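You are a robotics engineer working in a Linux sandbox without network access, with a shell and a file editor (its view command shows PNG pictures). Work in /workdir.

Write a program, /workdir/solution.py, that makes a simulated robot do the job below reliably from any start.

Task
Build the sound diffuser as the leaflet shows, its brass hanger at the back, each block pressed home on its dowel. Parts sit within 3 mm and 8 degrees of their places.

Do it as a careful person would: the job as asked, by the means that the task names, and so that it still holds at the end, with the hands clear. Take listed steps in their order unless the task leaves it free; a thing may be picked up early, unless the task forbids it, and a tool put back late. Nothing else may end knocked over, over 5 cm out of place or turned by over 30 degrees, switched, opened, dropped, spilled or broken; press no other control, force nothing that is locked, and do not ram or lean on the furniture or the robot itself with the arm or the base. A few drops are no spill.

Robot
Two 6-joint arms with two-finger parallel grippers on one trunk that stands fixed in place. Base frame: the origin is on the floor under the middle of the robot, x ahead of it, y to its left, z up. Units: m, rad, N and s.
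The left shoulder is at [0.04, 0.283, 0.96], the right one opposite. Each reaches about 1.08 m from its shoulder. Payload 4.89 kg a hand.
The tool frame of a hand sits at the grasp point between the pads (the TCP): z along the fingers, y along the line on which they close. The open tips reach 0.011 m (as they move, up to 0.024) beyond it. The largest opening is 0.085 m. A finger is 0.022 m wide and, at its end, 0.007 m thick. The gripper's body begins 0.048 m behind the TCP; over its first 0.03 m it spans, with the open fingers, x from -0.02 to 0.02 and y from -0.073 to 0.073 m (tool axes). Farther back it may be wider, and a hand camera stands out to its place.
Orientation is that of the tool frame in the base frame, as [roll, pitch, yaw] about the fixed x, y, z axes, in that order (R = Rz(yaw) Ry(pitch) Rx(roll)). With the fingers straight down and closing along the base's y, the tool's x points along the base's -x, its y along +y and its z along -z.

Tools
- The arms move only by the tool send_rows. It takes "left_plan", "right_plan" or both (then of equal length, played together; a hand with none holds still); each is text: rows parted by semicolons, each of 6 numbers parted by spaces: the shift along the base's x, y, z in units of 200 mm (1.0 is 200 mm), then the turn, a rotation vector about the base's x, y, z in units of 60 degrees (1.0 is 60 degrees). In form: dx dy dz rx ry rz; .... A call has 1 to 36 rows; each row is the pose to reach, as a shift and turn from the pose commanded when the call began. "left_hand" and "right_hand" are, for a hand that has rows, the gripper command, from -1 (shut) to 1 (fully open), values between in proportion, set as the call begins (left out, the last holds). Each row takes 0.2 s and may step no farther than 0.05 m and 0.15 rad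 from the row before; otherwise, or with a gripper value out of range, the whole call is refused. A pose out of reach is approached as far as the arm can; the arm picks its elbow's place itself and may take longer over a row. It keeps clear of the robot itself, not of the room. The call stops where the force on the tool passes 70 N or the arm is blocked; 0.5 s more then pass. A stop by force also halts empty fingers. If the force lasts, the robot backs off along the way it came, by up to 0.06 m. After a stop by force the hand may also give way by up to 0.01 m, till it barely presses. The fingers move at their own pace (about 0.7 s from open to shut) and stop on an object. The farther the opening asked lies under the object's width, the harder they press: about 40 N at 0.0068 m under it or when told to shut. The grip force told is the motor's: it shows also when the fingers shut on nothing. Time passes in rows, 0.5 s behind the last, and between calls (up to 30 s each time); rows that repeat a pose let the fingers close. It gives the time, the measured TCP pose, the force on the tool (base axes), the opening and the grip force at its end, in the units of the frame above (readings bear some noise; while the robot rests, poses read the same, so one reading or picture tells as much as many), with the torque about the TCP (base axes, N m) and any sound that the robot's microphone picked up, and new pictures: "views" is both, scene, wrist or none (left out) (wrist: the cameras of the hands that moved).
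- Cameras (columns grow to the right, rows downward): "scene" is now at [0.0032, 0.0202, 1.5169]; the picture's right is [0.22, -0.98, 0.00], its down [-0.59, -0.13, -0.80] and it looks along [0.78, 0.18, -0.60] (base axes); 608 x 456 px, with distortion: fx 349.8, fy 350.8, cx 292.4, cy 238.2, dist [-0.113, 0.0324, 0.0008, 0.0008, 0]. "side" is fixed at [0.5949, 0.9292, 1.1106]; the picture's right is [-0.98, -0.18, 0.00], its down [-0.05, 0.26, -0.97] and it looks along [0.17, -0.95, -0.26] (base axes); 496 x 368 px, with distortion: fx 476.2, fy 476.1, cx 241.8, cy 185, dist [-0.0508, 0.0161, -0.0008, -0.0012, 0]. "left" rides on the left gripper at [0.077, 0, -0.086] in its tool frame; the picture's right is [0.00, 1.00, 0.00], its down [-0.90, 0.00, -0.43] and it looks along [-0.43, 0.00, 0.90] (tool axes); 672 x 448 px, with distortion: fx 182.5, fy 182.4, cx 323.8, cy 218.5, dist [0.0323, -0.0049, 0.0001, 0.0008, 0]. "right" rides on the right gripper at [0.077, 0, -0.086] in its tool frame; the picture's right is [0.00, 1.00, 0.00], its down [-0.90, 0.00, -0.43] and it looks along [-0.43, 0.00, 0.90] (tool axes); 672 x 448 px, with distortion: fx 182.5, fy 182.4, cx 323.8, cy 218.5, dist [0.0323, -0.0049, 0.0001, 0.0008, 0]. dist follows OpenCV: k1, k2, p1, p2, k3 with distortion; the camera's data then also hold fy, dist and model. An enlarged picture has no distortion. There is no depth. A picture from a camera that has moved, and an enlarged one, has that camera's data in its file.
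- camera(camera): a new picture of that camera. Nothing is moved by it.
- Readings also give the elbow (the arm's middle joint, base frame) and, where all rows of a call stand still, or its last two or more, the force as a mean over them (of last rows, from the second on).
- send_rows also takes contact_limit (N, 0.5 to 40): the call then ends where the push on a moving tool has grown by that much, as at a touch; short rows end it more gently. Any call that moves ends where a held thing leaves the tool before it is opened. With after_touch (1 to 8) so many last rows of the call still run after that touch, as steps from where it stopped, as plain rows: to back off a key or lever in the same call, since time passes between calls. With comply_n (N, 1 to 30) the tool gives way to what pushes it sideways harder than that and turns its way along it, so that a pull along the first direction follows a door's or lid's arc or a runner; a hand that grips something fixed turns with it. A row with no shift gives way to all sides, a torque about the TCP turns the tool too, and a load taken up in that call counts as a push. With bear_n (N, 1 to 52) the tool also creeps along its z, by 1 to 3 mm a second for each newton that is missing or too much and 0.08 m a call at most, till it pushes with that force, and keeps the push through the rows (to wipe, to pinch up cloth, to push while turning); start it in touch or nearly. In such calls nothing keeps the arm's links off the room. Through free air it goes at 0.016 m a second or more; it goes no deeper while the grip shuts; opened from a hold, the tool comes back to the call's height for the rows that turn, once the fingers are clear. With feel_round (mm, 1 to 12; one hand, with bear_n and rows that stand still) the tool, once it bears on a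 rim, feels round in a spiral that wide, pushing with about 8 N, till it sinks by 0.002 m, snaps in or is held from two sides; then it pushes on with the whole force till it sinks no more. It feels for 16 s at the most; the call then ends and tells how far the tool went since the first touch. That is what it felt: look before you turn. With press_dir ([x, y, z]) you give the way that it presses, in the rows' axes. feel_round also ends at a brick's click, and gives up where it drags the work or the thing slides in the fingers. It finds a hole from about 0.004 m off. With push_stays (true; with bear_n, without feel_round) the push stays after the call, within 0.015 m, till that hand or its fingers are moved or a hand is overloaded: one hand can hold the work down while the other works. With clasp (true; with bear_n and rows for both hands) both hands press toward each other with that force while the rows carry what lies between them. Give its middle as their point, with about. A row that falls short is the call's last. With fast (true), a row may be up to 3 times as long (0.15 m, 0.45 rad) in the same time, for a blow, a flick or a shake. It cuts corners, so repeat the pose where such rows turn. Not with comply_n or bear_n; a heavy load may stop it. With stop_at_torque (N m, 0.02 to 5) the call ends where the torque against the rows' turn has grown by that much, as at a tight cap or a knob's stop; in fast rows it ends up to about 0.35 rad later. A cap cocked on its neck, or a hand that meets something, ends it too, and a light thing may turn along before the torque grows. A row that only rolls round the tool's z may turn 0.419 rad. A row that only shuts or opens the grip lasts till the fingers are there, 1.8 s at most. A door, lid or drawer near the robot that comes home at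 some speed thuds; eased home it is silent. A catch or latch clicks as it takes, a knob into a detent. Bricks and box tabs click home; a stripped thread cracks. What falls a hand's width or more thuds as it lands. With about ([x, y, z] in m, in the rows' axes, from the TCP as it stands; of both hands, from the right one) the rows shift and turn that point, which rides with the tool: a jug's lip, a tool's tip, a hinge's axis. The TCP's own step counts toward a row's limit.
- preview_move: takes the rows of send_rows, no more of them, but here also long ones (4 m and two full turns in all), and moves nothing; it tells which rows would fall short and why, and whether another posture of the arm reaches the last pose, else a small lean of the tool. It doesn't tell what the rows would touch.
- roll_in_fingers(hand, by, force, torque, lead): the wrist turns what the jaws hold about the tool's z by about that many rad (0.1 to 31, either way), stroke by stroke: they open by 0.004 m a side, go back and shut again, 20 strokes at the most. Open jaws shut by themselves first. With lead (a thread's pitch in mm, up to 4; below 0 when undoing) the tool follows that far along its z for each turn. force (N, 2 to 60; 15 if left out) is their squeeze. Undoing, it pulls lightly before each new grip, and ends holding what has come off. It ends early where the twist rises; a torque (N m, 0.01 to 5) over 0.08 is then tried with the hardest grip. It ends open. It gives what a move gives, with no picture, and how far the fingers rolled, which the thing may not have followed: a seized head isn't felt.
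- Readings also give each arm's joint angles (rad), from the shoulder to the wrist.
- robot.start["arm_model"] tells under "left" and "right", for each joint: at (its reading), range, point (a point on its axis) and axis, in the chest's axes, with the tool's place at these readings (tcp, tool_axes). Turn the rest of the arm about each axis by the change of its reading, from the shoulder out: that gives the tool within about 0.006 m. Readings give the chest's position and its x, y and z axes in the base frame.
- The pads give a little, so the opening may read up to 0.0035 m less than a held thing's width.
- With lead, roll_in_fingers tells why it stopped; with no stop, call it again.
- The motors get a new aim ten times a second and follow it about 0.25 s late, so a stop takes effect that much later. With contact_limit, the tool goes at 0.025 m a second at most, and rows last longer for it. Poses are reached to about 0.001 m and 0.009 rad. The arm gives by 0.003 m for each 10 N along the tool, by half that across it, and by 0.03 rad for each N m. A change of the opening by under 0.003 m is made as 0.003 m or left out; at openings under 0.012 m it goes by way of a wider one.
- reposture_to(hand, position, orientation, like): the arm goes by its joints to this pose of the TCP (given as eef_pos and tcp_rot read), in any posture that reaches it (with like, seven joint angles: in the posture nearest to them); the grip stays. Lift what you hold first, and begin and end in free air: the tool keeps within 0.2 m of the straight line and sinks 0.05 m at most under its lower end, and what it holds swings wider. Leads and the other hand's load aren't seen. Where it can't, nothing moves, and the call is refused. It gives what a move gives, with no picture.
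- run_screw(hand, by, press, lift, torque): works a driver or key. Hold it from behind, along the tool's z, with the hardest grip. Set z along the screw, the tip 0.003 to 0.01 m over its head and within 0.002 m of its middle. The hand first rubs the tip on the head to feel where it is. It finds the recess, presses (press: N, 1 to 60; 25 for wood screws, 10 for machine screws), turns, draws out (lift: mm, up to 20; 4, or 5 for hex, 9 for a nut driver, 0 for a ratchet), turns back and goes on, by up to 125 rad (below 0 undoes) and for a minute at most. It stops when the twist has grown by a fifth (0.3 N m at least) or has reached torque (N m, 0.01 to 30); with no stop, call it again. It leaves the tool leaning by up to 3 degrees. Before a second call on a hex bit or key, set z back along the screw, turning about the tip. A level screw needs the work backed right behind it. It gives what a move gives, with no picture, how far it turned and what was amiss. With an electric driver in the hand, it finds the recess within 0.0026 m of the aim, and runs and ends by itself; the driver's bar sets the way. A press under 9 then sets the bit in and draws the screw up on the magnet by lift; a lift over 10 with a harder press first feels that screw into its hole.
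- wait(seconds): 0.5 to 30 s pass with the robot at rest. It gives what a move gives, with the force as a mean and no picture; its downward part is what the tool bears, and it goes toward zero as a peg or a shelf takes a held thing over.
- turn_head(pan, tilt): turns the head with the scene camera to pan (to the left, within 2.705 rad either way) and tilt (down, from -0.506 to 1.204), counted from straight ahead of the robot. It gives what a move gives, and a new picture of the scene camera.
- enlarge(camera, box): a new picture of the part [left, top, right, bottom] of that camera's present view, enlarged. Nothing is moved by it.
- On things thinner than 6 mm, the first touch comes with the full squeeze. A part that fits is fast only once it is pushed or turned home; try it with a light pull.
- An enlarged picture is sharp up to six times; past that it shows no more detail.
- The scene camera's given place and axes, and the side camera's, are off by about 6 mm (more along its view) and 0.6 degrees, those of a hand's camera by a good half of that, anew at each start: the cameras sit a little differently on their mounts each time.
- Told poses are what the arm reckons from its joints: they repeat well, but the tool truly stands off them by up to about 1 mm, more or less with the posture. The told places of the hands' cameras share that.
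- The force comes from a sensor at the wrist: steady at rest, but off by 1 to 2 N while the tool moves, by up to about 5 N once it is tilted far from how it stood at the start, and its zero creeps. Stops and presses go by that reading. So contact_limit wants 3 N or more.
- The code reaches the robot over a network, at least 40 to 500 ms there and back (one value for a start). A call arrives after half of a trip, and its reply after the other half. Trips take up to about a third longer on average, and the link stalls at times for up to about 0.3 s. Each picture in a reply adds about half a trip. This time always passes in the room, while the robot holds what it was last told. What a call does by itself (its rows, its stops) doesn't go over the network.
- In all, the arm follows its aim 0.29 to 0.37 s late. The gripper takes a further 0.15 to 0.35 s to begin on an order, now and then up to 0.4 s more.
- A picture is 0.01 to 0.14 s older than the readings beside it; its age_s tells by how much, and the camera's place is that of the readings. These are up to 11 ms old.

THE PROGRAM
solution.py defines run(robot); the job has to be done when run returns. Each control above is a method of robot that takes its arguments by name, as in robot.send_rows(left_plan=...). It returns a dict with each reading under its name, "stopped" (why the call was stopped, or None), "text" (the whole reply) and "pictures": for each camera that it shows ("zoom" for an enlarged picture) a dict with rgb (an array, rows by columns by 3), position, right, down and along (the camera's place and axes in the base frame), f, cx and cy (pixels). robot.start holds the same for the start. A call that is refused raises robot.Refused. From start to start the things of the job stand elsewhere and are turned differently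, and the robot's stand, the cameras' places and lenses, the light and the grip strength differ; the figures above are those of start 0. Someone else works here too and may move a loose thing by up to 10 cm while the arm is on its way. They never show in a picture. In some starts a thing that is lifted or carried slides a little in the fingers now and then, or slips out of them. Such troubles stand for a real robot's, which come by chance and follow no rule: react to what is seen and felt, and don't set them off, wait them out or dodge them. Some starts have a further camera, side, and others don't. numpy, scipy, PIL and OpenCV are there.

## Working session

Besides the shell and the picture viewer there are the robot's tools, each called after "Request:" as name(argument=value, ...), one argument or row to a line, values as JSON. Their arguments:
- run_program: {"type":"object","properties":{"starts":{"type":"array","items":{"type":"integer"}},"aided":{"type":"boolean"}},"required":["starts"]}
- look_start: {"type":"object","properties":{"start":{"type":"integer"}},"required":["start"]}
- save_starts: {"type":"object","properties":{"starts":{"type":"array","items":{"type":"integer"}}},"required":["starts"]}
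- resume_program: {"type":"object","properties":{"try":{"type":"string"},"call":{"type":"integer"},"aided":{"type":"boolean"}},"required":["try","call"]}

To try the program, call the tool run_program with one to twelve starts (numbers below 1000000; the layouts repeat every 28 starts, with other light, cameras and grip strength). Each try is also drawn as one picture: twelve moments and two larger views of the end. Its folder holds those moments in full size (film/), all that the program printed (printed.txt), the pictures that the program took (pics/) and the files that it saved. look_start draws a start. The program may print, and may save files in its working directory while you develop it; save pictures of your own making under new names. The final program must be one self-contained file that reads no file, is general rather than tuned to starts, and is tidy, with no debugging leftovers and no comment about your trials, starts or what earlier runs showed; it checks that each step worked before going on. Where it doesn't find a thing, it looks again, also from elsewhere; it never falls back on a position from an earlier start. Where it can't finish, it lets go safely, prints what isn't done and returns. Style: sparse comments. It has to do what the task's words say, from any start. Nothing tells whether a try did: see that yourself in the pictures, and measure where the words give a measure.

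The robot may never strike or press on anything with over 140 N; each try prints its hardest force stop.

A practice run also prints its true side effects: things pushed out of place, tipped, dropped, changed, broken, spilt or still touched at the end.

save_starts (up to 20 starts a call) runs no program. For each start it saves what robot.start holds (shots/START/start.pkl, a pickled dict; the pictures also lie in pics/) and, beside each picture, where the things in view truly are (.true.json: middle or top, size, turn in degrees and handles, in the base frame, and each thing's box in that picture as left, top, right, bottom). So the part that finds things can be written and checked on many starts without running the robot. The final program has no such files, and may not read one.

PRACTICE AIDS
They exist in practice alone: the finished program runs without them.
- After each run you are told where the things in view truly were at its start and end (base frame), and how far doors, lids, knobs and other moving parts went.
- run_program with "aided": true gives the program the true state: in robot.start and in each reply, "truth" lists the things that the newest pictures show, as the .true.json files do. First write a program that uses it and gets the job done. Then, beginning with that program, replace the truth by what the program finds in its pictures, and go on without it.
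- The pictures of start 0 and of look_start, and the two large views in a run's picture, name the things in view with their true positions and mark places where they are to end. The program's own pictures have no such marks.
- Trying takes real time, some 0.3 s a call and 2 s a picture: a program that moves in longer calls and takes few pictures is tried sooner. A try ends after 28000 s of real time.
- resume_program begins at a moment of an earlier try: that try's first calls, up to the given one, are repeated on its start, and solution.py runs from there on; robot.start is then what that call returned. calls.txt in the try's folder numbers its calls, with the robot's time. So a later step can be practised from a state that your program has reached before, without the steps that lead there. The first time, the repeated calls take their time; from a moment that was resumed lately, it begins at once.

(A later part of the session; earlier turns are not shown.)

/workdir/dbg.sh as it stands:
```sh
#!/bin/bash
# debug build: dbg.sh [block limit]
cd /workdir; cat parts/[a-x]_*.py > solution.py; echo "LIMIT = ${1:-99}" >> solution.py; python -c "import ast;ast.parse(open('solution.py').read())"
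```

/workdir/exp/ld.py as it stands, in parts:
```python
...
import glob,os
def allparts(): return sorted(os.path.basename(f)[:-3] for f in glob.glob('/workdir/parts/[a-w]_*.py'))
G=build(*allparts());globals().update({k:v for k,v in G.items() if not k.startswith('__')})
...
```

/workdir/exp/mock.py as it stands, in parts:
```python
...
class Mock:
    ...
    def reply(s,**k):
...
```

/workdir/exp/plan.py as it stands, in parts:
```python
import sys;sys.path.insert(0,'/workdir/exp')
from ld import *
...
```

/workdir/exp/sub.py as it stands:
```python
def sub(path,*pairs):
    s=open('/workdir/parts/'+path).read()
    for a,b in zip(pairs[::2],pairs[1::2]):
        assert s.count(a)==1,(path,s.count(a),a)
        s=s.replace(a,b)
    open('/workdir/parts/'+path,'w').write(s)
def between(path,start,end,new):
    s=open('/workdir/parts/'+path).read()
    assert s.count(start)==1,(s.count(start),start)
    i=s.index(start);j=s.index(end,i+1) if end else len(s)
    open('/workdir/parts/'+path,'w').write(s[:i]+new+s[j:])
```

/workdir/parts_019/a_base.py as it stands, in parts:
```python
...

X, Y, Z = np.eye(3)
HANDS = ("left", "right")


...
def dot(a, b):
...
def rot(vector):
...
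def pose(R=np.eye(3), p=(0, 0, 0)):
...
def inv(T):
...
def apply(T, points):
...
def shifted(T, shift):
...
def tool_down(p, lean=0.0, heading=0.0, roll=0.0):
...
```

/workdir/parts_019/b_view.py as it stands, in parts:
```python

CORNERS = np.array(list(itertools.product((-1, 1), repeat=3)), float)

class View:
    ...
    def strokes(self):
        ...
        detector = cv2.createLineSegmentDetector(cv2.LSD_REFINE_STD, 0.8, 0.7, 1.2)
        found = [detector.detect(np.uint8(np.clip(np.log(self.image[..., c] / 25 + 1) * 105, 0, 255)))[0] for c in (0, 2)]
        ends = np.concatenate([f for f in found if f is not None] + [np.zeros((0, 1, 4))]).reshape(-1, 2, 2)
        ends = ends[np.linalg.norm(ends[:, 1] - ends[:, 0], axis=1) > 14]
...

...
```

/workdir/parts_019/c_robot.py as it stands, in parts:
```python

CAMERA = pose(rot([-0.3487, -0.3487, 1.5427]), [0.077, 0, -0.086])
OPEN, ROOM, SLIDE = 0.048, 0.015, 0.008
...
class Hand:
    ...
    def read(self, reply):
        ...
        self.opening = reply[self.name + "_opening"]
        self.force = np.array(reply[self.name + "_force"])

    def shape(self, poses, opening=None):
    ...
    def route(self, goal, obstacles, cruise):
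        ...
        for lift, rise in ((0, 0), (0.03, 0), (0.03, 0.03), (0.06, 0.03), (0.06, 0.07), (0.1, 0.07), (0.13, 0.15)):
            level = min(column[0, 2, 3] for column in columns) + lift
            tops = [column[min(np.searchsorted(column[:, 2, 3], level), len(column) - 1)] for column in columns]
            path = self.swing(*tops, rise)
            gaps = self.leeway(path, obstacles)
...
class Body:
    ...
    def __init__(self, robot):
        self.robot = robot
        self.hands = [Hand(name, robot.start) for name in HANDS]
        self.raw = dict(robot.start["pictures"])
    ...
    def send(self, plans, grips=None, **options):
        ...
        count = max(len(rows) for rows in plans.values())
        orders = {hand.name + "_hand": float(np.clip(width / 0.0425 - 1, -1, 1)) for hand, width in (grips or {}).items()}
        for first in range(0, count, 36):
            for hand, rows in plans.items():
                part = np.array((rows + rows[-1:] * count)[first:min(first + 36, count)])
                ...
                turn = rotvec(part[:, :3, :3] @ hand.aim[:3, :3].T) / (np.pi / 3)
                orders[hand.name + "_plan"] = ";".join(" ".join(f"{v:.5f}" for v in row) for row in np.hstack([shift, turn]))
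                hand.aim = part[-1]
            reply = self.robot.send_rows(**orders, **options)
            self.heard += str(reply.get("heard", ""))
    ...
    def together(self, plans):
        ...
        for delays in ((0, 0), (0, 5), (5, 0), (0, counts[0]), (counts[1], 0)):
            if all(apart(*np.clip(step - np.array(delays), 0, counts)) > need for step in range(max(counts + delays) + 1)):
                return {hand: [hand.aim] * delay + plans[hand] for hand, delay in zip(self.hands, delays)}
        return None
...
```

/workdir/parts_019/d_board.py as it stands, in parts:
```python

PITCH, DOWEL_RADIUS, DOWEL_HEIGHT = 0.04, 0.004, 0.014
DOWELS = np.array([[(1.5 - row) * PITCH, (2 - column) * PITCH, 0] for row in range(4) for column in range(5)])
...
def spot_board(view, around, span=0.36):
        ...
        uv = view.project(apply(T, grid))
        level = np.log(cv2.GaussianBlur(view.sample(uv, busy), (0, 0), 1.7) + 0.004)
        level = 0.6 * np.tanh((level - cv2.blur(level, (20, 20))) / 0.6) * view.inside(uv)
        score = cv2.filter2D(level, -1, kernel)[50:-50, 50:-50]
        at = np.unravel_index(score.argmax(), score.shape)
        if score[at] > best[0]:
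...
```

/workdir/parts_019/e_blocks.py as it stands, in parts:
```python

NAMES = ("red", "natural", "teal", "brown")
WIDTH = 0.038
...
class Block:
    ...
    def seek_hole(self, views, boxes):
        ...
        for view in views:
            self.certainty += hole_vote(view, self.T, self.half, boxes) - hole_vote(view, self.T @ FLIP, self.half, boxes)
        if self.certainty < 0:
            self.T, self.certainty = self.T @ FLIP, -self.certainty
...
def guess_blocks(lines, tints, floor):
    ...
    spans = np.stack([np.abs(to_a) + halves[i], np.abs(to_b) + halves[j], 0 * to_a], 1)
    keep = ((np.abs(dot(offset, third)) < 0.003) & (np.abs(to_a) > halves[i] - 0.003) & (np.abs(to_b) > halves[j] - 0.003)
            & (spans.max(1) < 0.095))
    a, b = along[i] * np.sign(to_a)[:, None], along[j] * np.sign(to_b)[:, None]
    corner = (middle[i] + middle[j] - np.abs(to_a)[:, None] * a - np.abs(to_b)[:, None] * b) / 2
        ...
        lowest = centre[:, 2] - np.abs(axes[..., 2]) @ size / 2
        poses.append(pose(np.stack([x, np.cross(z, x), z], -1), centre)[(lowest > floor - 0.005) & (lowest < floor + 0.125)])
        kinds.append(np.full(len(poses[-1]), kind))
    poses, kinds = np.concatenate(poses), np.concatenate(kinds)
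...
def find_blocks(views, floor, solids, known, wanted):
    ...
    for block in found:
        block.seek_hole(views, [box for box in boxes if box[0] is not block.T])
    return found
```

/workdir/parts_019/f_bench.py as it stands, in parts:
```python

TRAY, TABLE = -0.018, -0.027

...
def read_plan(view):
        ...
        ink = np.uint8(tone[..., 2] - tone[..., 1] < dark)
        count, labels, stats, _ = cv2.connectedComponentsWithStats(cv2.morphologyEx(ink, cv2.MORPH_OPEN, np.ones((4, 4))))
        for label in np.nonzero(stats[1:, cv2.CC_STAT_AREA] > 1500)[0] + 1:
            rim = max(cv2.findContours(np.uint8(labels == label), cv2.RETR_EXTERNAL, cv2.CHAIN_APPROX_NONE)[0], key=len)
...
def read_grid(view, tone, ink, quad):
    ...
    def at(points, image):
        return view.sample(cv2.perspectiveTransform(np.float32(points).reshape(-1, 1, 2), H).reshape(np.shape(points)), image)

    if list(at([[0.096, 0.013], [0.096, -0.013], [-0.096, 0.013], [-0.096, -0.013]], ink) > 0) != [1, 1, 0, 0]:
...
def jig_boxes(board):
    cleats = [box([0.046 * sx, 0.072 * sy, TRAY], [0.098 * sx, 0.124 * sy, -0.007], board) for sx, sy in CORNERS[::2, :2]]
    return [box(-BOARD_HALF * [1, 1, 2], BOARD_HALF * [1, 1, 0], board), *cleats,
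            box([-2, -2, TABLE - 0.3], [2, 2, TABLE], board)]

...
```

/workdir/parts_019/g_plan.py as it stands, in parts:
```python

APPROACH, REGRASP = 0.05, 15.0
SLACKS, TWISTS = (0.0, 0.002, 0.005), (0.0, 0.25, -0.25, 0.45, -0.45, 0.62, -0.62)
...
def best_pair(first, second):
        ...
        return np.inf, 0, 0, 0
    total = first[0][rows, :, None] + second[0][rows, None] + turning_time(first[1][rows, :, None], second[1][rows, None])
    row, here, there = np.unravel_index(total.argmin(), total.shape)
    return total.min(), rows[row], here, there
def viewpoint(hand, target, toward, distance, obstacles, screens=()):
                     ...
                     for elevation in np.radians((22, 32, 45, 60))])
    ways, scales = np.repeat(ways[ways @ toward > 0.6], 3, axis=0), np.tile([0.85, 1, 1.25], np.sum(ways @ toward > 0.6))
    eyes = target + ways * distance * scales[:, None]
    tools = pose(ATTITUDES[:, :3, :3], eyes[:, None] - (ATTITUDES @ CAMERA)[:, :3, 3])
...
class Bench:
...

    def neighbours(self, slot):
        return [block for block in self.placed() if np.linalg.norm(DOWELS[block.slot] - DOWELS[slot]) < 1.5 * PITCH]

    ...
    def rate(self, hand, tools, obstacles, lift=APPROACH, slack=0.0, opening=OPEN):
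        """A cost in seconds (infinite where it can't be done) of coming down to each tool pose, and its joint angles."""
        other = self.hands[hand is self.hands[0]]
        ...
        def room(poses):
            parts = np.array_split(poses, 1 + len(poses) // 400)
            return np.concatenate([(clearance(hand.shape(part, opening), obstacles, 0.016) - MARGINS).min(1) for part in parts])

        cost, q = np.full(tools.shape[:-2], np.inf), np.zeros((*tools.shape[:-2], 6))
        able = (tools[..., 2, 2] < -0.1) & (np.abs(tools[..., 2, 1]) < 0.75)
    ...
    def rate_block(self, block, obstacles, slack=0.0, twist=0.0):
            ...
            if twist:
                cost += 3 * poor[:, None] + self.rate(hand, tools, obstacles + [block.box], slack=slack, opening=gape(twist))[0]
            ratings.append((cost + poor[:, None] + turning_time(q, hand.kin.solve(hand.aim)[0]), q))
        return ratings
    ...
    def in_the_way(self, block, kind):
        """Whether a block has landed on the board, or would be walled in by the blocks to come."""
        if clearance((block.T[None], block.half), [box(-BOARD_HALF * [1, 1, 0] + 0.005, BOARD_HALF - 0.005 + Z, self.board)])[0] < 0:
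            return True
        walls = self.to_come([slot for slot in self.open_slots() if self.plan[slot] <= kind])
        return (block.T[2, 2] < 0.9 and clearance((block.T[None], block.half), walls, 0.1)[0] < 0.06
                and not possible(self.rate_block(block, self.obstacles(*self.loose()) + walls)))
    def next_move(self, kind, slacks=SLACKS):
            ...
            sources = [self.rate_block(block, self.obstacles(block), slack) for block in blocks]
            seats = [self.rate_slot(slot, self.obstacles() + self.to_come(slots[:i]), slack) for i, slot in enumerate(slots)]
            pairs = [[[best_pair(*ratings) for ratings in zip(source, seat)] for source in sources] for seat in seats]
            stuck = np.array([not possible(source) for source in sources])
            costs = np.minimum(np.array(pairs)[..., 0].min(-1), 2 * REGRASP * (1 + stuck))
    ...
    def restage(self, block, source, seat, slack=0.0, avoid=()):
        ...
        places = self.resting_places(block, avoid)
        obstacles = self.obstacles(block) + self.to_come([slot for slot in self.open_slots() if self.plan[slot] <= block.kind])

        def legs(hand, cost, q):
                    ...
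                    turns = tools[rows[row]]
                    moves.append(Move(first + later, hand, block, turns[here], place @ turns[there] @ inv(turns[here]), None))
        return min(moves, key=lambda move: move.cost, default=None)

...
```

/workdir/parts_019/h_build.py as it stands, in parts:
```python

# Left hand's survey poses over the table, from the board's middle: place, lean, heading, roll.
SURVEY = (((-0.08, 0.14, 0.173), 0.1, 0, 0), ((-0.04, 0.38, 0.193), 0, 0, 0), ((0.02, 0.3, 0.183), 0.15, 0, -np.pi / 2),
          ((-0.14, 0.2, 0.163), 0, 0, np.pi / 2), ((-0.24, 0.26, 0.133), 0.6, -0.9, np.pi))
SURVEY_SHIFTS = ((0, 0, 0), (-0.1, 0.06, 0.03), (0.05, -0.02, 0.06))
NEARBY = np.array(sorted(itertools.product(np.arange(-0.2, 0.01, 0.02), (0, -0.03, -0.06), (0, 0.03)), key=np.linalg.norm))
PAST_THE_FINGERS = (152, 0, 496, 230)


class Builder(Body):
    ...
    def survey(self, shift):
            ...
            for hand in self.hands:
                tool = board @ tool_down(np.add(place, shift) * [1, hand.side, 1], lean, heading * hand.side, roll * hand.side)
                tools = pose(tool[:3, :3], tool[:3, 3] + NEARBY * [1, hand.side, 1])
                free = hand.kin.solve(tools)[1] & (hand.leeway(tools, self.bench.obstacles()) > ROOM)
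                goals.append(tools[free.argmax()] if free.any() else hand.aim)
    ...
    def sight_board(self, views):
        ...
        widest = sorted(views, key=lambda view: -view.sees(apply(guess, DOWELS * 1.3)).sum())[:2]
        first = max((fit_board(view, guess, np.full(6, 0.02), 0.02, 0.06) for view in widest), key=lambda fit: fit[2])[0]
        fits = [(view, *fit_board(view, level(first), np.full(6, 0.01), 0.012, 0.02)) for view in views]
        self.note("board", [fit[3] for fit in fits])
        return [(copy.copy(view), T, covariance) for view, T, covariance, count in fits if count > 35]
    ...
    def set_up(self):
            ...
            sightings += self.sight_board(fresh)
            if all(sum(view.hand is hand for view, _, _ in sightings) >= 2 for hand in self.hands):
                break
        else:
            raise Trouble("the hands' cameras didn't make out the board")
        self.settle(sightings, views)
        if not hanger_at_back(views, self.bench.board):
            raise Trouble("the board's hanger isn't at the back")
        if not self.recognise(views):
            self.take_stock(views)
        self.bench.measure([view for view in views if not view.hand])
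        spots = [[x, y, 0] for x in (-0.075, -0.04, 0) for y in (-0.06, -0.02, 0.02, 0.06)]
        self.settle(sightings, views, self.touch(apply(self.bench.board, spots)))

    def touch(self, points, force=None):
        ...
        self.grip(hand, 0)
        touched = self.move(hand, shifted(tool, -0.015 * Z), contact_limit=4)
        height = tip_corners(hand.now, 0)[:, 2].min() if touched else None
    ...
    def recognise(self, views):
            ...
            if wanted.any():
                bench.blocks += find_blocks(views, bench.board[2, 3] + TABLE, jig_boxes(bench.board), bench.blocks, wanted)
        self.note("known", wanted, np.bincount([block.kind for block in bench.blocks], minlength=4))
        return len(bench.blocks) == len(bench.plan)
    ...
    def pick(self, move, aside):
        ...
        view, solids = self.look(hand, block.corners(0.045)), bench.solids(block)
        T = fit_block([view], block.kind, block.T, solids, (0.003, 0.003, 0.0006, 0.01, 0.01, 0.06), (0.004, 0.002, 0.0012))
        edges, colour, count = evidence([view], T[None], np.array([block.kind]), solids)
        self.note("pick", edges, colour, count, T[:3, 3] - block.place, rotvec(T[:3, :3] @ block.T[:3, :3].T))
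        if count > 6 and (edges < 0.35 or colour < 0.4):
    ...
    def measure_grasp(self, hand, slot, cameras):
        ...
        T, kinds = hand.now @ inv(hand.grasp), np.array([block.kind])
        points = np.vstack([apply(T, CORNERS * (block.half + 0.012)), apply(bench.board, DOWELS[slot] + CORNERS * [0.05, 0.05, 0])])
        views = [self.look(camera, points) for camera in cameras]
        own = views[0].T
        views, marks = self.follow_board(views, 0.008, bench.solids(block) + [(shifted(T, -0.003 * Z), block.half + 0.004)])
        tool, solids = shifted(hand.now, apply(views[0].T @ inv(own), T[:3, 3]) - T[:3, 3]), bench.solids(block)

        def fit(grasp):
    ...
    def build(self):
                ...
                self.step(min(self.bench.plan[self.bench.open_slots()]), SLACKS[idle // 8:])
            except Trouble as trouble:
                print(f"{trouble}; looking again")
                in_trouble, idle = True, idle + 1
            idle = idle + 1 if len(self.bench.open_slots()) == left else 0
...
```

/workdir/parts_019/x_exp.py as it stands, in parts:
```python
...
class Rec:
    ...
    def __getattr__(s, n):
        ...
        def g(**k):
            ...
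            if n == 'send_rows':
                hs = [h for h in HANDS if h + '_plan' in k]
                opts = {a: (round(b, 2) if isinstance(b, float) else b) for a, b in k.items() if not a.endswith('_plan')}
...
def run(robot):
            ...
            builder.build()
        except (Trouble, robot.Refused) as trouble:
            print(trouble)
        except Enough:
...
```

```bash
cd /workdir && cat > /tmp/tidy.py <<'E'
import sys;sys.path.insert(0,'/workdir/exp')
from sub import sub
sub('a_base.py','X, Y, Z = np.eye(3)\nHANDS = ("left", "right")\n','# Geometry and kinematics\n\nX, Y, Z = np.eye(3)\n')
sub('b_view.py','CORNERS = np.array(list(itertools.product((-1, 1)','# Pictures\n\nCORNERS = np.array(list(itertools.product((-1, 1)',
'''        found = [detector.detect(np.uint8(np.clip(np.log(self.image[..., c] / 25 + 1) * 105, 0, 255)))[0] for c in (0, 2)]
''','''        levels = np.uint8(np.clip(np.log(self.image / 25 + 1) * 105, 0, 255))
        found = [detector.detect(levels[..., channel].copy())[0] for channel in (0, 2)]
''')
sub('c_robot.py','CAMERA = pose(rot([-0.3487','# The robot\n\nCAMERA = pose(rot([-0.3487',
'for name in HANDS]','for name in ("left", "right")]',
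'''        orders = {hand.name + "_hand": float(np.clip(width / 0.0425 - 1, -1, 1)) for hand, width in (grips or {}).items()}
''','''        orders = {hand.name + "_hand": float(np.clip(width / 0.0425 - 1, -1, 1))
                  for hand, width in (grips or {}).items()}
''',
'''                orders[hand.name + "_plan"] = ";".join(" ".join(f"{v:.5f}" for v in row) for row in np.hstack([shift, turn]))
''','''                orders[hand.name + "_plan"] = ";".join(" ".join(f"{v:.5f}" for v in row)
                                                       for row in np.hstack([shift, turn]))
''',
'''            if all(apart(*np.clip(step - np.array(delays), 0, counts)) > need for step in range(max(counts + delays) + 1)):
''','''            steps = range(max(counts + delays) + 1)
            if all(apart(*np.clip(step - np.array(delays), 0, counts)) > need for step in steps):
''',
'''            level = min(column[0, 2, 3] for column in columns) + lift
            tops = [column[min(np.searchsorted(column[:, 2, 3], level), len(column) - 1)] for column in columns]
''','''            height = min(column[0, 2, 3] for column in columns) + lift
            tops = [column[min(np.searchsorted(column[:, 2, 3], height), len(column) - 1)] for column in columns]
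''')
sub('d_board.py','PITCH, DOWEL_RADIUS, DOWEL_HEIGHT =','# The board\n\nPITCH, DOWEL_RADIUS, DOWEL_HEIGHT =',
'''        level = np.log(cv2.GaussianBlur(view.sample(uv, busy), (0, 0), 1.7) + 0.004)
        level = 0.6 * np.tanh((level - cv2.blur(level, (20, 20))) / 0.6) * view.inside(uv)
        score = cv2.filter2D(level, -1, kernel)[50:-50, 50:-50]
''','''        spots = np.log(cv2.GaussianBlur(view.sample(uv, busy), (0, 0), 1.7) + 0.004)
        spots = 0.6 * np.tanh((spots - cv2.blur(spots, (20, 20))) / 0.6) * view.inside(uv)
        score = cv2.filter2D(spots, -1, kernel)[50:-50, 50:-50]
''')
sub('e_blocks.py','NAMES = ("red"','# The blocks, in the order in which the leaflet fits them\n\nNAMES = ("red"',
'''            self.certainty += hole_vote(view, self.T, self.half, boxes) - hole_vote(view, self.T @ FLIP, self.half, boxes)
''','''            foot, top = (hole_vote(view, T, self.half, boxes) for T in (self.T, self.T @ FLIP))
            self.certainty += foot - top
''',
'''    keep = ((np.abs(dot(offset, third)) < 0.003) & (np.abs(to_a) > halves[i] - 0.003) & (np.abs(to_b) > halves[j] - 0.003)
            & (spans.max(1) < 0.095))
''','''    keep = ((np.abs(dot(offset, third)) < 0.003) & (spans.max(1) < 0.095)
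            & (np.abs(to_a) > halves[i] - 0.003) & (np.abs(to_b) > halves[j] - 0.003))
''',
'''        poses.append(pose(np.stack([x, np.cross(z, x), z], -1), centre)[(lowest > floor - 0.005) & (lowest < floor + 0.125)])
''','''        resting = (lowest > floor - 0.005) & (lowest < floor + 0.125)
        poses.append(pose(np.stack([x, np.cross(z, x), z], -1), centre)[resting])
''',
'[box for box in boxes if box[0] is not block.T]','[other for other in boxes if other[0] is not block.T]')
sub('f_bench.py','TRAY, TABLE = -0.018, -0.027','# The leaflet and the table\n\nTRAY, TABLE = -0.018, -0.027  # heights from the top of the board',
'''        count, labels, stats, _ = cv2.connectedComponentsWithStats(cv2.morphologyEx(ink, cv2.MORPH_OPEN, np.ones((4, 4))))
''','''        _, labels, stats, _ = cv2.connectedComponentsWithStats(cv2.morphologyEx(ink, cv2.MORPH_OPEN, np.ones((4, 4))))
''',
'''        return view.sample(cv2.perspectiveTransform(np.float32(points).reshape(-1, 1, 2), H).reshape(np.shape(points)), image)
''','''        uv = cv2.perspectiveTransform(np.float32(points).reshape(-1, 1, 2), H)
        return view.sample(uv.reshape(np.shape(points)), image)
''',
'''    cleats = [box([0.046 * sx, 0.072 * sy, TRAY], [0.098 * sx, 0.124 * sy, -0.007], board) for sx, sy in CORNERS[::2, :2]]
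''','''    cleats = [box([0.046 * sx, 0.072 * sy, TRAY], [0.098 * sx, 0.124 * sy, -0.007], board)
              for sx, sy in CORNERS[::2, :2]]
''')
sub('g_plan.py','APPROACH, REGRASP = 0.05, 15.0','# Planning\n\nAPPROACH, REGRASP = 0.05, 15.0',
'''    total = first[0][rows, :, None] + second[0][rows, None] + turning_time(first[1][rows, :, None], second[1][rows, None])
''','''    total = (first[0][rows, :, None] + second[0][rows, None]
             + turning_time(first[1][rows, :, None], second[1][rows, None]))
''',
'''    ways, scales = np.repeat(ways[ways @ toward > 0.6], 3, axis=0), np.tile([0.85, 1, 1.25], np.sum(ways @ toward > 0.6))
''','''    ways = ways[ways @ toward > 0.6]
    ways, scales = np.repeat(ways, 3, axis=0), np.tile([0.85, 1, 1.25], len(ways))
''',
'"""A cost in seconds (infinite where it can\'t be done) of coming down to each tool pose, and its joint angles."""',
'"""The cost in seconds (infinite if impossible) of coming down to each tool pose, and its joint angles."""',
'''            parts = np.array_split(poses, 1 + len(poses) // 400)
            return np.concatenate([(clearance(hand.shape(part, opening), obstacles, 0.016) - MARGINS).min(1) for part in parts])
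''','''            return np.concatenate([(clearance(hand.shape(part, opening), obstacles, 0.016) - MARGINS).min(1)
                                   for part in np.array_split(poses, 1 + len(poses) // 400)])
''',
'''                cost += 3 * poor[:, None] + self.rate(hand, tools, obstacles + [block.box], slack=slack, opening=gape(twist))[0]
''','''                wide = self.rate(hand, tools, obstacles + [block.box], slack=slack, opening=gape(twist))[0]
                cost += 3 * poor[:, None] + wide
''',
'''        if clearance((block.T[None], block.half), [box(-BOARD_HALF * [1, 1, 0] + 0.005, BOARD_HALF - 0.005 + Z, self.board)])[0] < 0:
''','''        over_board = box(-BOARD_HALF * [1, 1, 0] + 0.005, BOARD_HALF - 0.005 + Z, self.board)
        if clearance((block.T[None], block.half), [over_board])[0] < 0:
''',
'''            seats = [self.rate_slot(slot, self.obstacles() + self.to_come(slots[:i]), slack) for i, slot in enumerate(slots)]
''','''            seats = [self.rate_slot(slot, self.obstacles() + self.to_come(slots[:i]), slack)
                     for i, slot in enumerate(slots)]
''',
'''        obstacles = self.obstacles(block) + self.to_come([slot for slot in self.open_slots() if self.plan[slot] <= block.kind])
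''','''        obstacles = self.obstacles(block) + self.due(block.kind)
''',
'''        walls = self.to_come([slot for slot in self.open_slots() if self.plan[slot] <= kind])
''','''        walls = self.due(kind)
''',
'''    def neighbours(self, slot):
''','''    def due(self, kind):
        """The boxes of the blocks that are still to be fitted, up to this kind."""
        return self.to_come([slot for slot in self.open_slots() if self.plan[slot] <= kind])

    def neighbours(self, slot):
''',
'''                    moves.append(Move(first + later, hand, block, turns[here], place @ turns[there] @ inv(turns[here]), None))
''','''                    target = place @ turns[there] @ inv(turns[here])
                    moves.append(Move(first + later, hand, block, turns[here], target, None))
''')
sub('h_build.py',"# Left hand's survey poses over the table, from the board's middle: place, lean, heading, roll.","# The job\n\n# Left hand's survey poses over the table, from the board's middle: place, lean, heading, roll.",
'''SURVEY = (((-0.08, 0.14, 0.173), 0.1, 0, 0), ((-0.04, 0.38, 0.193), 0, 0, 0), ((0.02, 0.3, 0.183), 0.15, 0, -np.pi / 2),
          ((-0.14, 0.2, 0.163), 0, 0, np.pi / 2), ((-0.24, 0.26, 0.133), 0.6, -0.9, np.pi))
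''','''SURVEY = (((-0.08, 0.14, 0.173), 0.1, 0, 0),
          ((-0.04, 0.38, 0.193), 0, 0, 0),
          ((0.02, 0.3, 0.183), 0.15, 0, -np.pi / 2),
          ((-0.14, 0.2, 0.163), 0, 0, np.pi / 2),
          ((-0.24, 0.26, 0.133), 0.6, -0.9, np.pi))
''',
'''(0, -0.03, -0.06), (0, 0.03)), key=np.linalg.norm))''','''(0, -0.03, -0.06), (0, 0.03)),
                         key=np.linalg.norm))''',
'''                tool = board @ tool_down(np.add(place, shift) * [1, hand.side, 1], lean, heading * hand.side, roll * hand.side)
                tools = pose(tool[:3, :3], tool[:3, 3] + NEARBY * [1, hand.side, 1])
''','''                mirror = [1, hand.side, 1]
                tool = board @ tool_down(np.add(place, shift) * mirror, lean, heading * hand.side, roll * hand.side)
                tools = pose(tool[:3, :3], tool[:3, 3] + NEARBY * mirror)
''',
'''        first = max((fit_board(view, guess, np.full(6, 0.02), 0.02, 0.06) for view in widest), key=lambda fit: fit[2])[0]
''','''        first = max((fit_board(view, guess, np.full(6, 0.02), 0.02, 0.06) for view in widest),
                    key=lambda fit: fit[2])[0]
''',
'''                bench.blocks += find_blocks(views, bench.board[2, 3] + TABLE, jig_boxes(bench.board), bench.blocks, wanted)
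''','''                floor = bench.board[2, 3] + TABLE
                bench.blocks += find_blocks(views, floor, jig_boxes(bench.board), bench.blocks, wanted)
''',
'''        T = fit_block([view], block.kind, block.T, solids, (0.003, 0.003, 0.0006, 0.01, 0.01, 0.06), (0.004, 0.002, 0.0012))
''','''        T = fit_block([view], block.kind, block.T, solids,
                      prior=(0.003, 0.003, 0.0006, 0.01, 0.01, 0.06), reaches=(0.004, 0.002, 0.0012))
''',
'''        points = np.vstack([apply(T, CORNERS * (block.half + 0.012)), apply(bench.board, DOWELS[slot] + CORNERS * [0.05, 0.05, 0])])
''','''        points = np.vstack([apply(T, CORNERS * (block.half + 0.012)),
                            apply(bench.board, DOWELS[slot] + CORNERS * [0.05, 0.05, 0])])
''',
'''        views, marks = self.follow_board(views, 0.008, bench.solids(block) + [(shifted(T, -0.003 * Z), block.half + 0.004)])
        tool, solids = shifted(hand.now, apply(views[0].T @ inv(own), T[:3, 3]) - T[:3, 3]), bench.solids(block)
''','''        views, marks = self.follow_board(views, 0.008, solids + [(shifted(T, -0.003 * Z), block.half + 0.004)])
        tool, solids = shifted(hand.now, apply(views[0].T @ inv(own), T[:3, 3]) - T[:3, 3]), bench.solids(block)
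''',
'''        own = views[0].T
''','''        own, solids = views[0].T, bench.solids(block)
''',
# checks in the set-up
'''            if all(sum(view.hand is hand for view, _, _ in sightings) >= 2 for hand in self.hands):
                break
        else:
            raise Trouble("the hands' cameras didn't make out the board")
        self.settle(sightings, views)
        if not hanger_at_back(views, self.bench.board):
            raise Trouble("the board's hanger isn't at the back")
''','''            if all(sum(view.hand is hand for view, _, _ in sightings) >= 2 for hand in self.hands):
                self.settle(sightings, views)
                if hanger_at_back(views, self.bench.board):
                    break
        else:
            raise Trouble("the board wasn't made out with its hanger at the back")
''',
'''        spots = [[x, y, 0] for x in (-0.075, -0.04, 0) for y in (-0.06, -0.02, 0.02, 0.06)]
        self.settle(sightings, views, self.touch(apply(self.bench.board, spots)))
''','''        self.settle(sightings, views, self.feel_board())

    def feel_board(self):
        """The height of the board's top, felt between the dowels."""
        for side in ((-0.06, -0.02, 0.02, 0.06), (-0.02, 0.02), (-0.06, 0.06)):
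            height = self.touch(apply(self.bench.board, [[x, y, 0] for x in (-0.075, -0.04, 0) for y in side]))
            if height is not None and abs(height - self.bench.board[2, 3]) < 0.013:
                return height
        raise Trouble("the board wasn't felt where it was seen")
''',
'shifted(tool, -0.015 * Z), contact_limit=4','shifted(tool, -0.02 * Z), contact_limit=4',
'''            except Trouble as trouble:
                print(trouble)
        placed''','''            except Exception as trouble:
                print(trouble)
        placed''',
'''    except (Trouble, robot.Refused) as trouble:
        print(trouble)''','''    except Exception as trouble:
        print(f"Stopping: {trouble}")''')
E
python /tmp/tidy.py && sed -i 's/for h in HANDS/for h in ("left", "right")/' parts/x_exp.py && grep -n HANDS parts/*.py exp/mock.py exp/plan.py
cat > final.sh <<'E'
#!/bin/bash
# clean build: parts without the debug hooks
cd /workdir; python - <<'P'
import glob,re,ast
s=''.join(open(f).read() for f in sorted(glob.glob('parts/[a-w]_*.py')))
s=re.sub(r'\n    def note\(self, \*what\):\n        pass\n','',s)
s=re.sub(r'^ *self\.note\(.*\n','',s,flags=re.M)
assert 'note' not in s
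ast.parse(s);open('solution.py','w').write(s)
print(len(s.split('\n')),'lines; too long:',[i+1 for i,l in enumerate(s.split('\n')) if len(l)>120])
P
E
chmod +x final.sh; ./final.sh; python -m pyflakes solution.py 2>&1 | head
```

```text
exp/mock.py:33:        s.h={n:Hand(n,s.start) for n in HANDS}
exp/mock.py:36:        s.mount={n:nudged(np.eye(4),s.rng.normal(size=6)*[.0015,.0015,.003,.004,.004,.004]*(2 if n=='scene' else 1)) for n in ('scene',*HANDS)}
exp/plan.py:7:    hands=[Hand(n,START) for n in HANDS]
1781 lines; too long: []
python3.13: No module named pyflakes
```

```bash
cd /workdir && sed -i 's/for n in HANDS/for n in ("left","right")/; s/\*HANDS/"left","right"/' exp/mock.py exp/plan.py && python - <<'E'
import ast,collections,builtins
src=open('solution.py').read();t=ast.parse(src)
loads=collections.Counter(n.id for n in ast.walk(t) if isinstance(n,ast.Name) and isinstance(n.ctx,ast.Load))
attrs=collections.Counter(n.attr for n in ast.walk(t) if isinstance(n,ast.Attribute) and isinstance(n.ctx,ast.Load))
for n in ast.walk(t):
    if isinstance(n,(ast.FunctionDef,ast.ClassDef)) and not loads[n.name] and not attrs[n.name] and not n.name.startswith('__'): print('unused def',n.name)
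    if isinstance(n,ast.Attribute) and isinstance(n.ctx,ast.Store) and not attrs[n.attr]: print('unused attr',n.attr,n.lineno)
    if isinstance(n,ast.FunctionDef):
        st={m.id for m in ast.walk(n) if isinstance(m,ast.Name) and isinstance(m.ctx,ast.Store)}|{a.arg for a in n.args.args}
        ld={m.id for m in ast.walk(n) if isinstance(m,ast.Name) and isinstance(m.ctx,ast.Load)}
        for v in st-ld-{'_','self'}: print('unused local',n.name,v)
for n in t.body:
    if isinstance(n,ast.Assign):
        for m in ast.walk(n.targets[0]):
            if isinstance(m,ast.Name) and not loads[m.id]: print('unused global',m.id)
    if isinstance(n,(ast.Import,ast.ImportFrom)):
        for a in n.names:
            if not loads[a.asname or a.name]: print('unused import',a.name)
stores={n.id for n in ast.walk(t) if isinstance(n,ast.Name) and isinstance(n.ctx,ast.Store)}|{n.arg for n in ast.walk(t) if isinstance(n,ast.arg)}|{n.name for n in ast.walk(t) if isinstance(n,(ast.FunctionDef,ast.ClassDef,ast.ExceptHandler))}|{a.asname or a.name for n in ast.walk(t) if isinstance(n,(ast.Import,ast.ImportFrom)) for a in n.names}
print('undefined',[k for k in loads if k not in stores and not hasattr(builtins,k)])
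E
grep -n '#' solution.py; sed -n 1,30p exp/mock.py; tail -30 exp/mock.py
```

```text
unused def run
unused attr force 413
undefined []
12:# Geometry and kinematics
143:# Pictures
330:# The robot
334:GIVE = 0.0009  # m that the arm yields for each newton, at most
596:# The board
704:# The blocks, in the order in which the leaflet fits them
912:# The leaflet and the table
914:TRAY, TABLE = -0.018, -0.027  # heights from the top of the board
1027:# Planning
1373:# The job
1375:# Left hand's survey poses over the table, from the board's middle: place, lean, heading, roll.
import sys;sys.path.insert(0,'/workdir/exp')
from ld import *
import ld,traceback
W=pickle.load(open('/workdir/exp/world.pkl','rb'))
PLAN=np.array(['RNTD'.index(c) for c in 'DNTDRRTNRTTRDNDNDRTN'])
COL=np.array([(170,45,40),(228,195,140),(25,125,125),(75,44,34)],float)
LIGHT=unit([-.35,.25,.9])
class Refused(Exception): pass
def random_world(seed):
    rng=np.random.default_rng(seed)
    w=dict(W[0]);B=pose(p=[rng.choice([.89,.94]),rng.choice([-.05,0,.05,.1,.15]),.772]);S=B@inv(w['B'])
    w['B']=B;w['wall']=(S@w['wall'][0],w['wall'][1]);w['clutter']=[(S@T,h) for T,h in w['clutter']]
    spots=[(3,-.018,y) for y in (.175,.245,.315,-.175,-.245,-.315)]+[(2,-.088,y) for y in (.245,.315,-.175,-.245,-.315)]+[(1,-.088,.175)]+[(1,-.157,y) for y in (-.28,-.21,-.14,-.07)]+[(0,-.157,y) for y in (0,.07,.14,.21,.28)]
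    spots.pop(rng.choice([2,5]))
    tray=box([*w['low'],TABLE],[*w['high'],TRAY],B)
    bl=[(k,B@pose(rot(rng.normal()*.03*Z),[x,y,TRAY+HALVES[k][2]]),3) for k,x,y in spots]
    for i in rng.permutation(20)[:rng.integers(9,17)]:
        k,T,_=bl[i]
        for _ in range(200):
            R=rot(rng.uniform(0,6.3)*Z)@(rot(np.pi/2*Y) if k else np.eye(3))
            p=apply(inv(B),T[:3,3])+rng.uniform(-.08,.08,3);e=np.abs(R)@HALVES[k]
            on=np.all(p[:2]>w['low']+.004)&np.all(p[:2]<w['high']-.004)
            p[2]=(TRAY if on else TABLE)+e[2];N=B@pose(R,p)
            if clearance((N[None],HALVES[k]),jig_boxes(B)[:5]+[(b[1],HALVES[b[0]]) for j,b in enumerate(bl) if j!=i]+([] if on else [tray])+w['clutter']+[w['wall']])[0]>.001 and p[0]>-.25:
                bl[i]=(k,N,3);break
    w['blocks']=bl
    return w
class Mock:
    Refused=Refused
    def __init__(s,w,seed=0,trouble=0.0,snap=22):
            d=gap(h.cmd,P[end-1]);h.cmd=P[end-1]
            if d[0]>1e-4 or d[1]>1e-3: h.now=nudged(h.cmd,s.rng.uniform(-1,1,6)*np.repeat([.0004,.004],3)*(0 if stopped else 1))
            if h.held and h.held.slot is None: h.held.T=h.now@inv(h.grasp)
            if contact_limit and contact_limit>15:
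                b=h.held or min(s.blocks,key=lambda b:np.linalg.norm(b.place+b.half[2]*Z-tip_corners(h.now,0).mean(0)))
                kk=s.dowel_of(b.T,b.half)
                if stopped and kk is not None and b.slot is None and min(contact_limit*1.2,33 if h.held else 99)>=s.snap and apply(inv(s.B),b.corners())[:,2].min()<.004:
                    b.slot=kk;b.err=(b.place-apply(s.B,DOWELS[kk]))[:2];b.T=pose(level(b.T)[:3,:3],apply(s.B,DOWELS[kk]+b.half[2]*Z));out['heard']='snap'
        s.clock+=.5+(max(nrows*.2,d[0]/.025) if contact_limit else nrows*.2*end/full)
        return s.reply(stopped=stopped,**out)
def desc(T):
    return f"lean {np.degrees(np.arccos(np.clip(-T[2,2],-1,1))):3.0f} head {np.degrees(np.arctan2(T[1,2],T[0,2])):4.0f} cam {'top' if T[2,0]>0 else 'und'}"
def play(w,seed,verbose=0,save=None,**k):
    m=Mock(w,seed,**k);m.save=save
    G['read_plan']=lambda v:PLAN;G['hanger_at_back']=lambda *a:True
    def note(self,what,*a):
        if not verbose: return
        if what=='move':
            mv=a[0];print(f"{m.clock:4.0f} {NAMES[mv.block.kind]:8}{mv.hand.name:5} slot {mv.slot} cost {mv.cost:5.1f} tw {mv.twist} | {desc(mv.block.T@mv.grasp)} -> {desc(mv.target@mv.grasp)}")
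        elif verbose>1: print(f'   {m.clock:4.0f}',what,*[np.round(x,4) for x in a])
    G['Builder'].note=note
    if verbose>1: print(w['B'][:3,3],*(np.r_[T[:3, 3], rotvec(T[:3, :3])] for T in m.mount.values()))
    try: G['run'](m)
    except Exception: traceback.print_exc()
    ok=[b for b in m.blocks if b.slot is not None and PLAN[b.slot]==b.kind]
    print('RESULT',seed,'placed',len(ok),'clock',round(m.clock),'cpu',round(m.usedcpu),'pics',m.pics,'calls',m.calls,'maxerr',np.round(max([np.abs(b.err).max() for b in ok]+[0]),4),dict(collections.Counter(m.events)),flush=True)
if __name__=='__main__':
    import argparse;p=argparse.ArgumentParser();p.add_argument('w',type=int,nargs='+');p.add_argument('-v',type=int,default=0);p.add_argument('-t',type=float,default=0);p.add_argument('-s',type=float,default=22);p.add_argument('--save')
    a=p.parse_args()
    for s in a.w: play(W[s] if s in W else random_world(s),s,a.v,a.save,trouble=a.t,snap=a.s)
```

```bash
cd /workdir && python - <<'E'
import sys;sys.path.insert(0,'exp')
from sub import sub
sub('c_robot.py','        self.force = np.array(reply[self.name + "_force"])\n','')
E
grep -n '\.force' exp/mock.py | head -3; ./dbg.sh; cd exp; export OMP_NUM_THREADS=1; (timeout 550 python mock.py 0 12 19 101 -t 0.1 > /tmp/m1.txt 2>&1 & timeout 550 python mock.py 5 22 102 103 -t 0.1 > /tmp/m2.txt 2>&1; wait); grep -v "looking again" /tmp/m1.txt /tmp/m2.txt | cut -c1-250
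```

```text
/tmp/m1.txt:   [mock 292] slide [ 0.006 -0.     0.006  0.    -0.011  0.   ]
/tmp/m1.txt:Done: all blocks are pressed home.
/tmp/m1.txt:RESULT 0 placed 20 clock 526 cpu 31 pics 78 calls 235 maxerr 0.0002 {'slide': 1}
/tmp/m1.txt:   [mock 170] slip out
/tmp/m1.txt:Done: all blocks are pressed home.
/tmp/m1.txt:RESULT 12 placed 20 clock 648 cpu 39 pics 95 calls 288 maxerr 0.0002 {'slip out': 1}
/tmp/m1.txt:   [mock 80] moved
/tmp/m1.txt:   [mock 362] slide [0.005 0.    0.006 0.    0.014 0.   ]
/tmp/m1.txt:   [mock 388] slip out
/tmp/m1.txt:   [mock 459] slide [ 0.004 -0.     0.007  0.    -0.061  0.   ]
/tmp/m1.txt:   [mock 628] slide [-0.002 -0.     0.008  0.    -0.055  0.   ]
/tmp/m1.txt:   [mock 635] moved
/tmp/m1.txt:   [mock 635] COLLISION left 0.953125 [0.7696 0.1543 0.8467]
/tmp/m1.txt:   [mock 739] slip out
/tmp/m1.txt:   [mock 794] moved
/tmp/m1.txt:   [mock 794] COLLISION left 0.5869565217391305 [0.7402 0.2627 0.8679]
/tmp/m1.txt:Done: all blocks are pressed home.
/tmp/m1.txt:RESULT 19 placed 20 clock 857 cpu 53 pics 155 calls 399 maxerr 0.0002 {'moved': 3, 'slide': 3, 'slip out': 2, 'COLLISION': 2}
/tmp/m1.txt:   [mock 287] slide [0.002 0.    0.008 0.    0.014 0.   ]
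/tmp/m1.txt:Done: all blocks are pressed home.
/tmp/m1.txt:RESULT 101 placed 20 clock 590 cpu 35 pics 82 calls 257 maxerr 0.0002 {'slide': 1}
/tmp/m2.txt:   [mock 68] slip out
/tmp/m2.txt:   [mock 130] slip out
/tmp/m2.txt:   [mock 367] slide [-0.    -0.     0.008  0.    -0.032  0.   ]
/tmp/m2.txt:   [mock 510] moved
/tmp/m2.txt:   [mock 510] COLLISION right 0.975 [ 0.7923 -0.2918  0.8413]
/tmp/m2.txt:Done: all blocks are pressed home.
/tmp/m2.txt:RESULT 5 placed 20 clock 709 cpu 46 pics 121 calls 320 maxerr 0.0003 {'slip out': 2, 'slide': 1, 'moved': 1, 'COLLISION': 1}
/tmp/m2.txt:   [mock 174] slide [ 0.005 -0.     0.006  0.     0.089  0.   ]
/tmp/m2.txt:   [mock 332] slide [-0.001  0.     0.008  0.     0.027  0.   ]
/tmp/m2.txt:   [mock 462] slide [-0.004 -0.     0.007  0.    -0.027  0.   ]
/tmp/m2.txt:   [mock 570] slide [ 0.    -0.     0.008  0.     0.006  0.   ]
/tmp/m2.txt:Done: all blocks are pressed home.
/tmp/m2.txt:RESULT 22 placed 20 clock 608 cpu 36 pics 85 calls 272 maxerr 0.0002 {'slide': 4}
/tmp/m2.txt:   [mock 67] slide [ 0.001 -0.     0.008  0.    -0.011  0.   ]
/tmp/m2.txt:   [mock 172] slide [0.004 0.    0.007 0.    0.023 0.   ]
/tmp/m2.txt:Done: all blocks are pressed home.
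/tmp/m2.txt:RESULT 102 placed 20 clock 633 cpu 36 pics 86 calls 271 maxerr 0.0004 {'slide': 2}
/tmp/m2.txt:   [mock 379] slide [ 0.     0.     0.008  0.    -0.142  0.   ]
/tmp/m2.txt:   [mock 393] slip out
/tmp/m2.txt:   [mock 476] moved
/tmp/m2.txt:   [mock 527] slide [-0.004 -0.     0.007  0.     0.041  0.   ]
/tmp/m2.txt:   [mock 706] moved
/tmp/m2.txt:   [mock 751] slip out
/tmp/m2.txt:Done: all blocks are pressed home.
/tmp/m2.txt:RESULT 103 placed 20 clock 815 cpu 54 pics 139 calls 365 maxerr 0.0003 {'slide': 2, 'slip out': 2, 'moved': 2}
```

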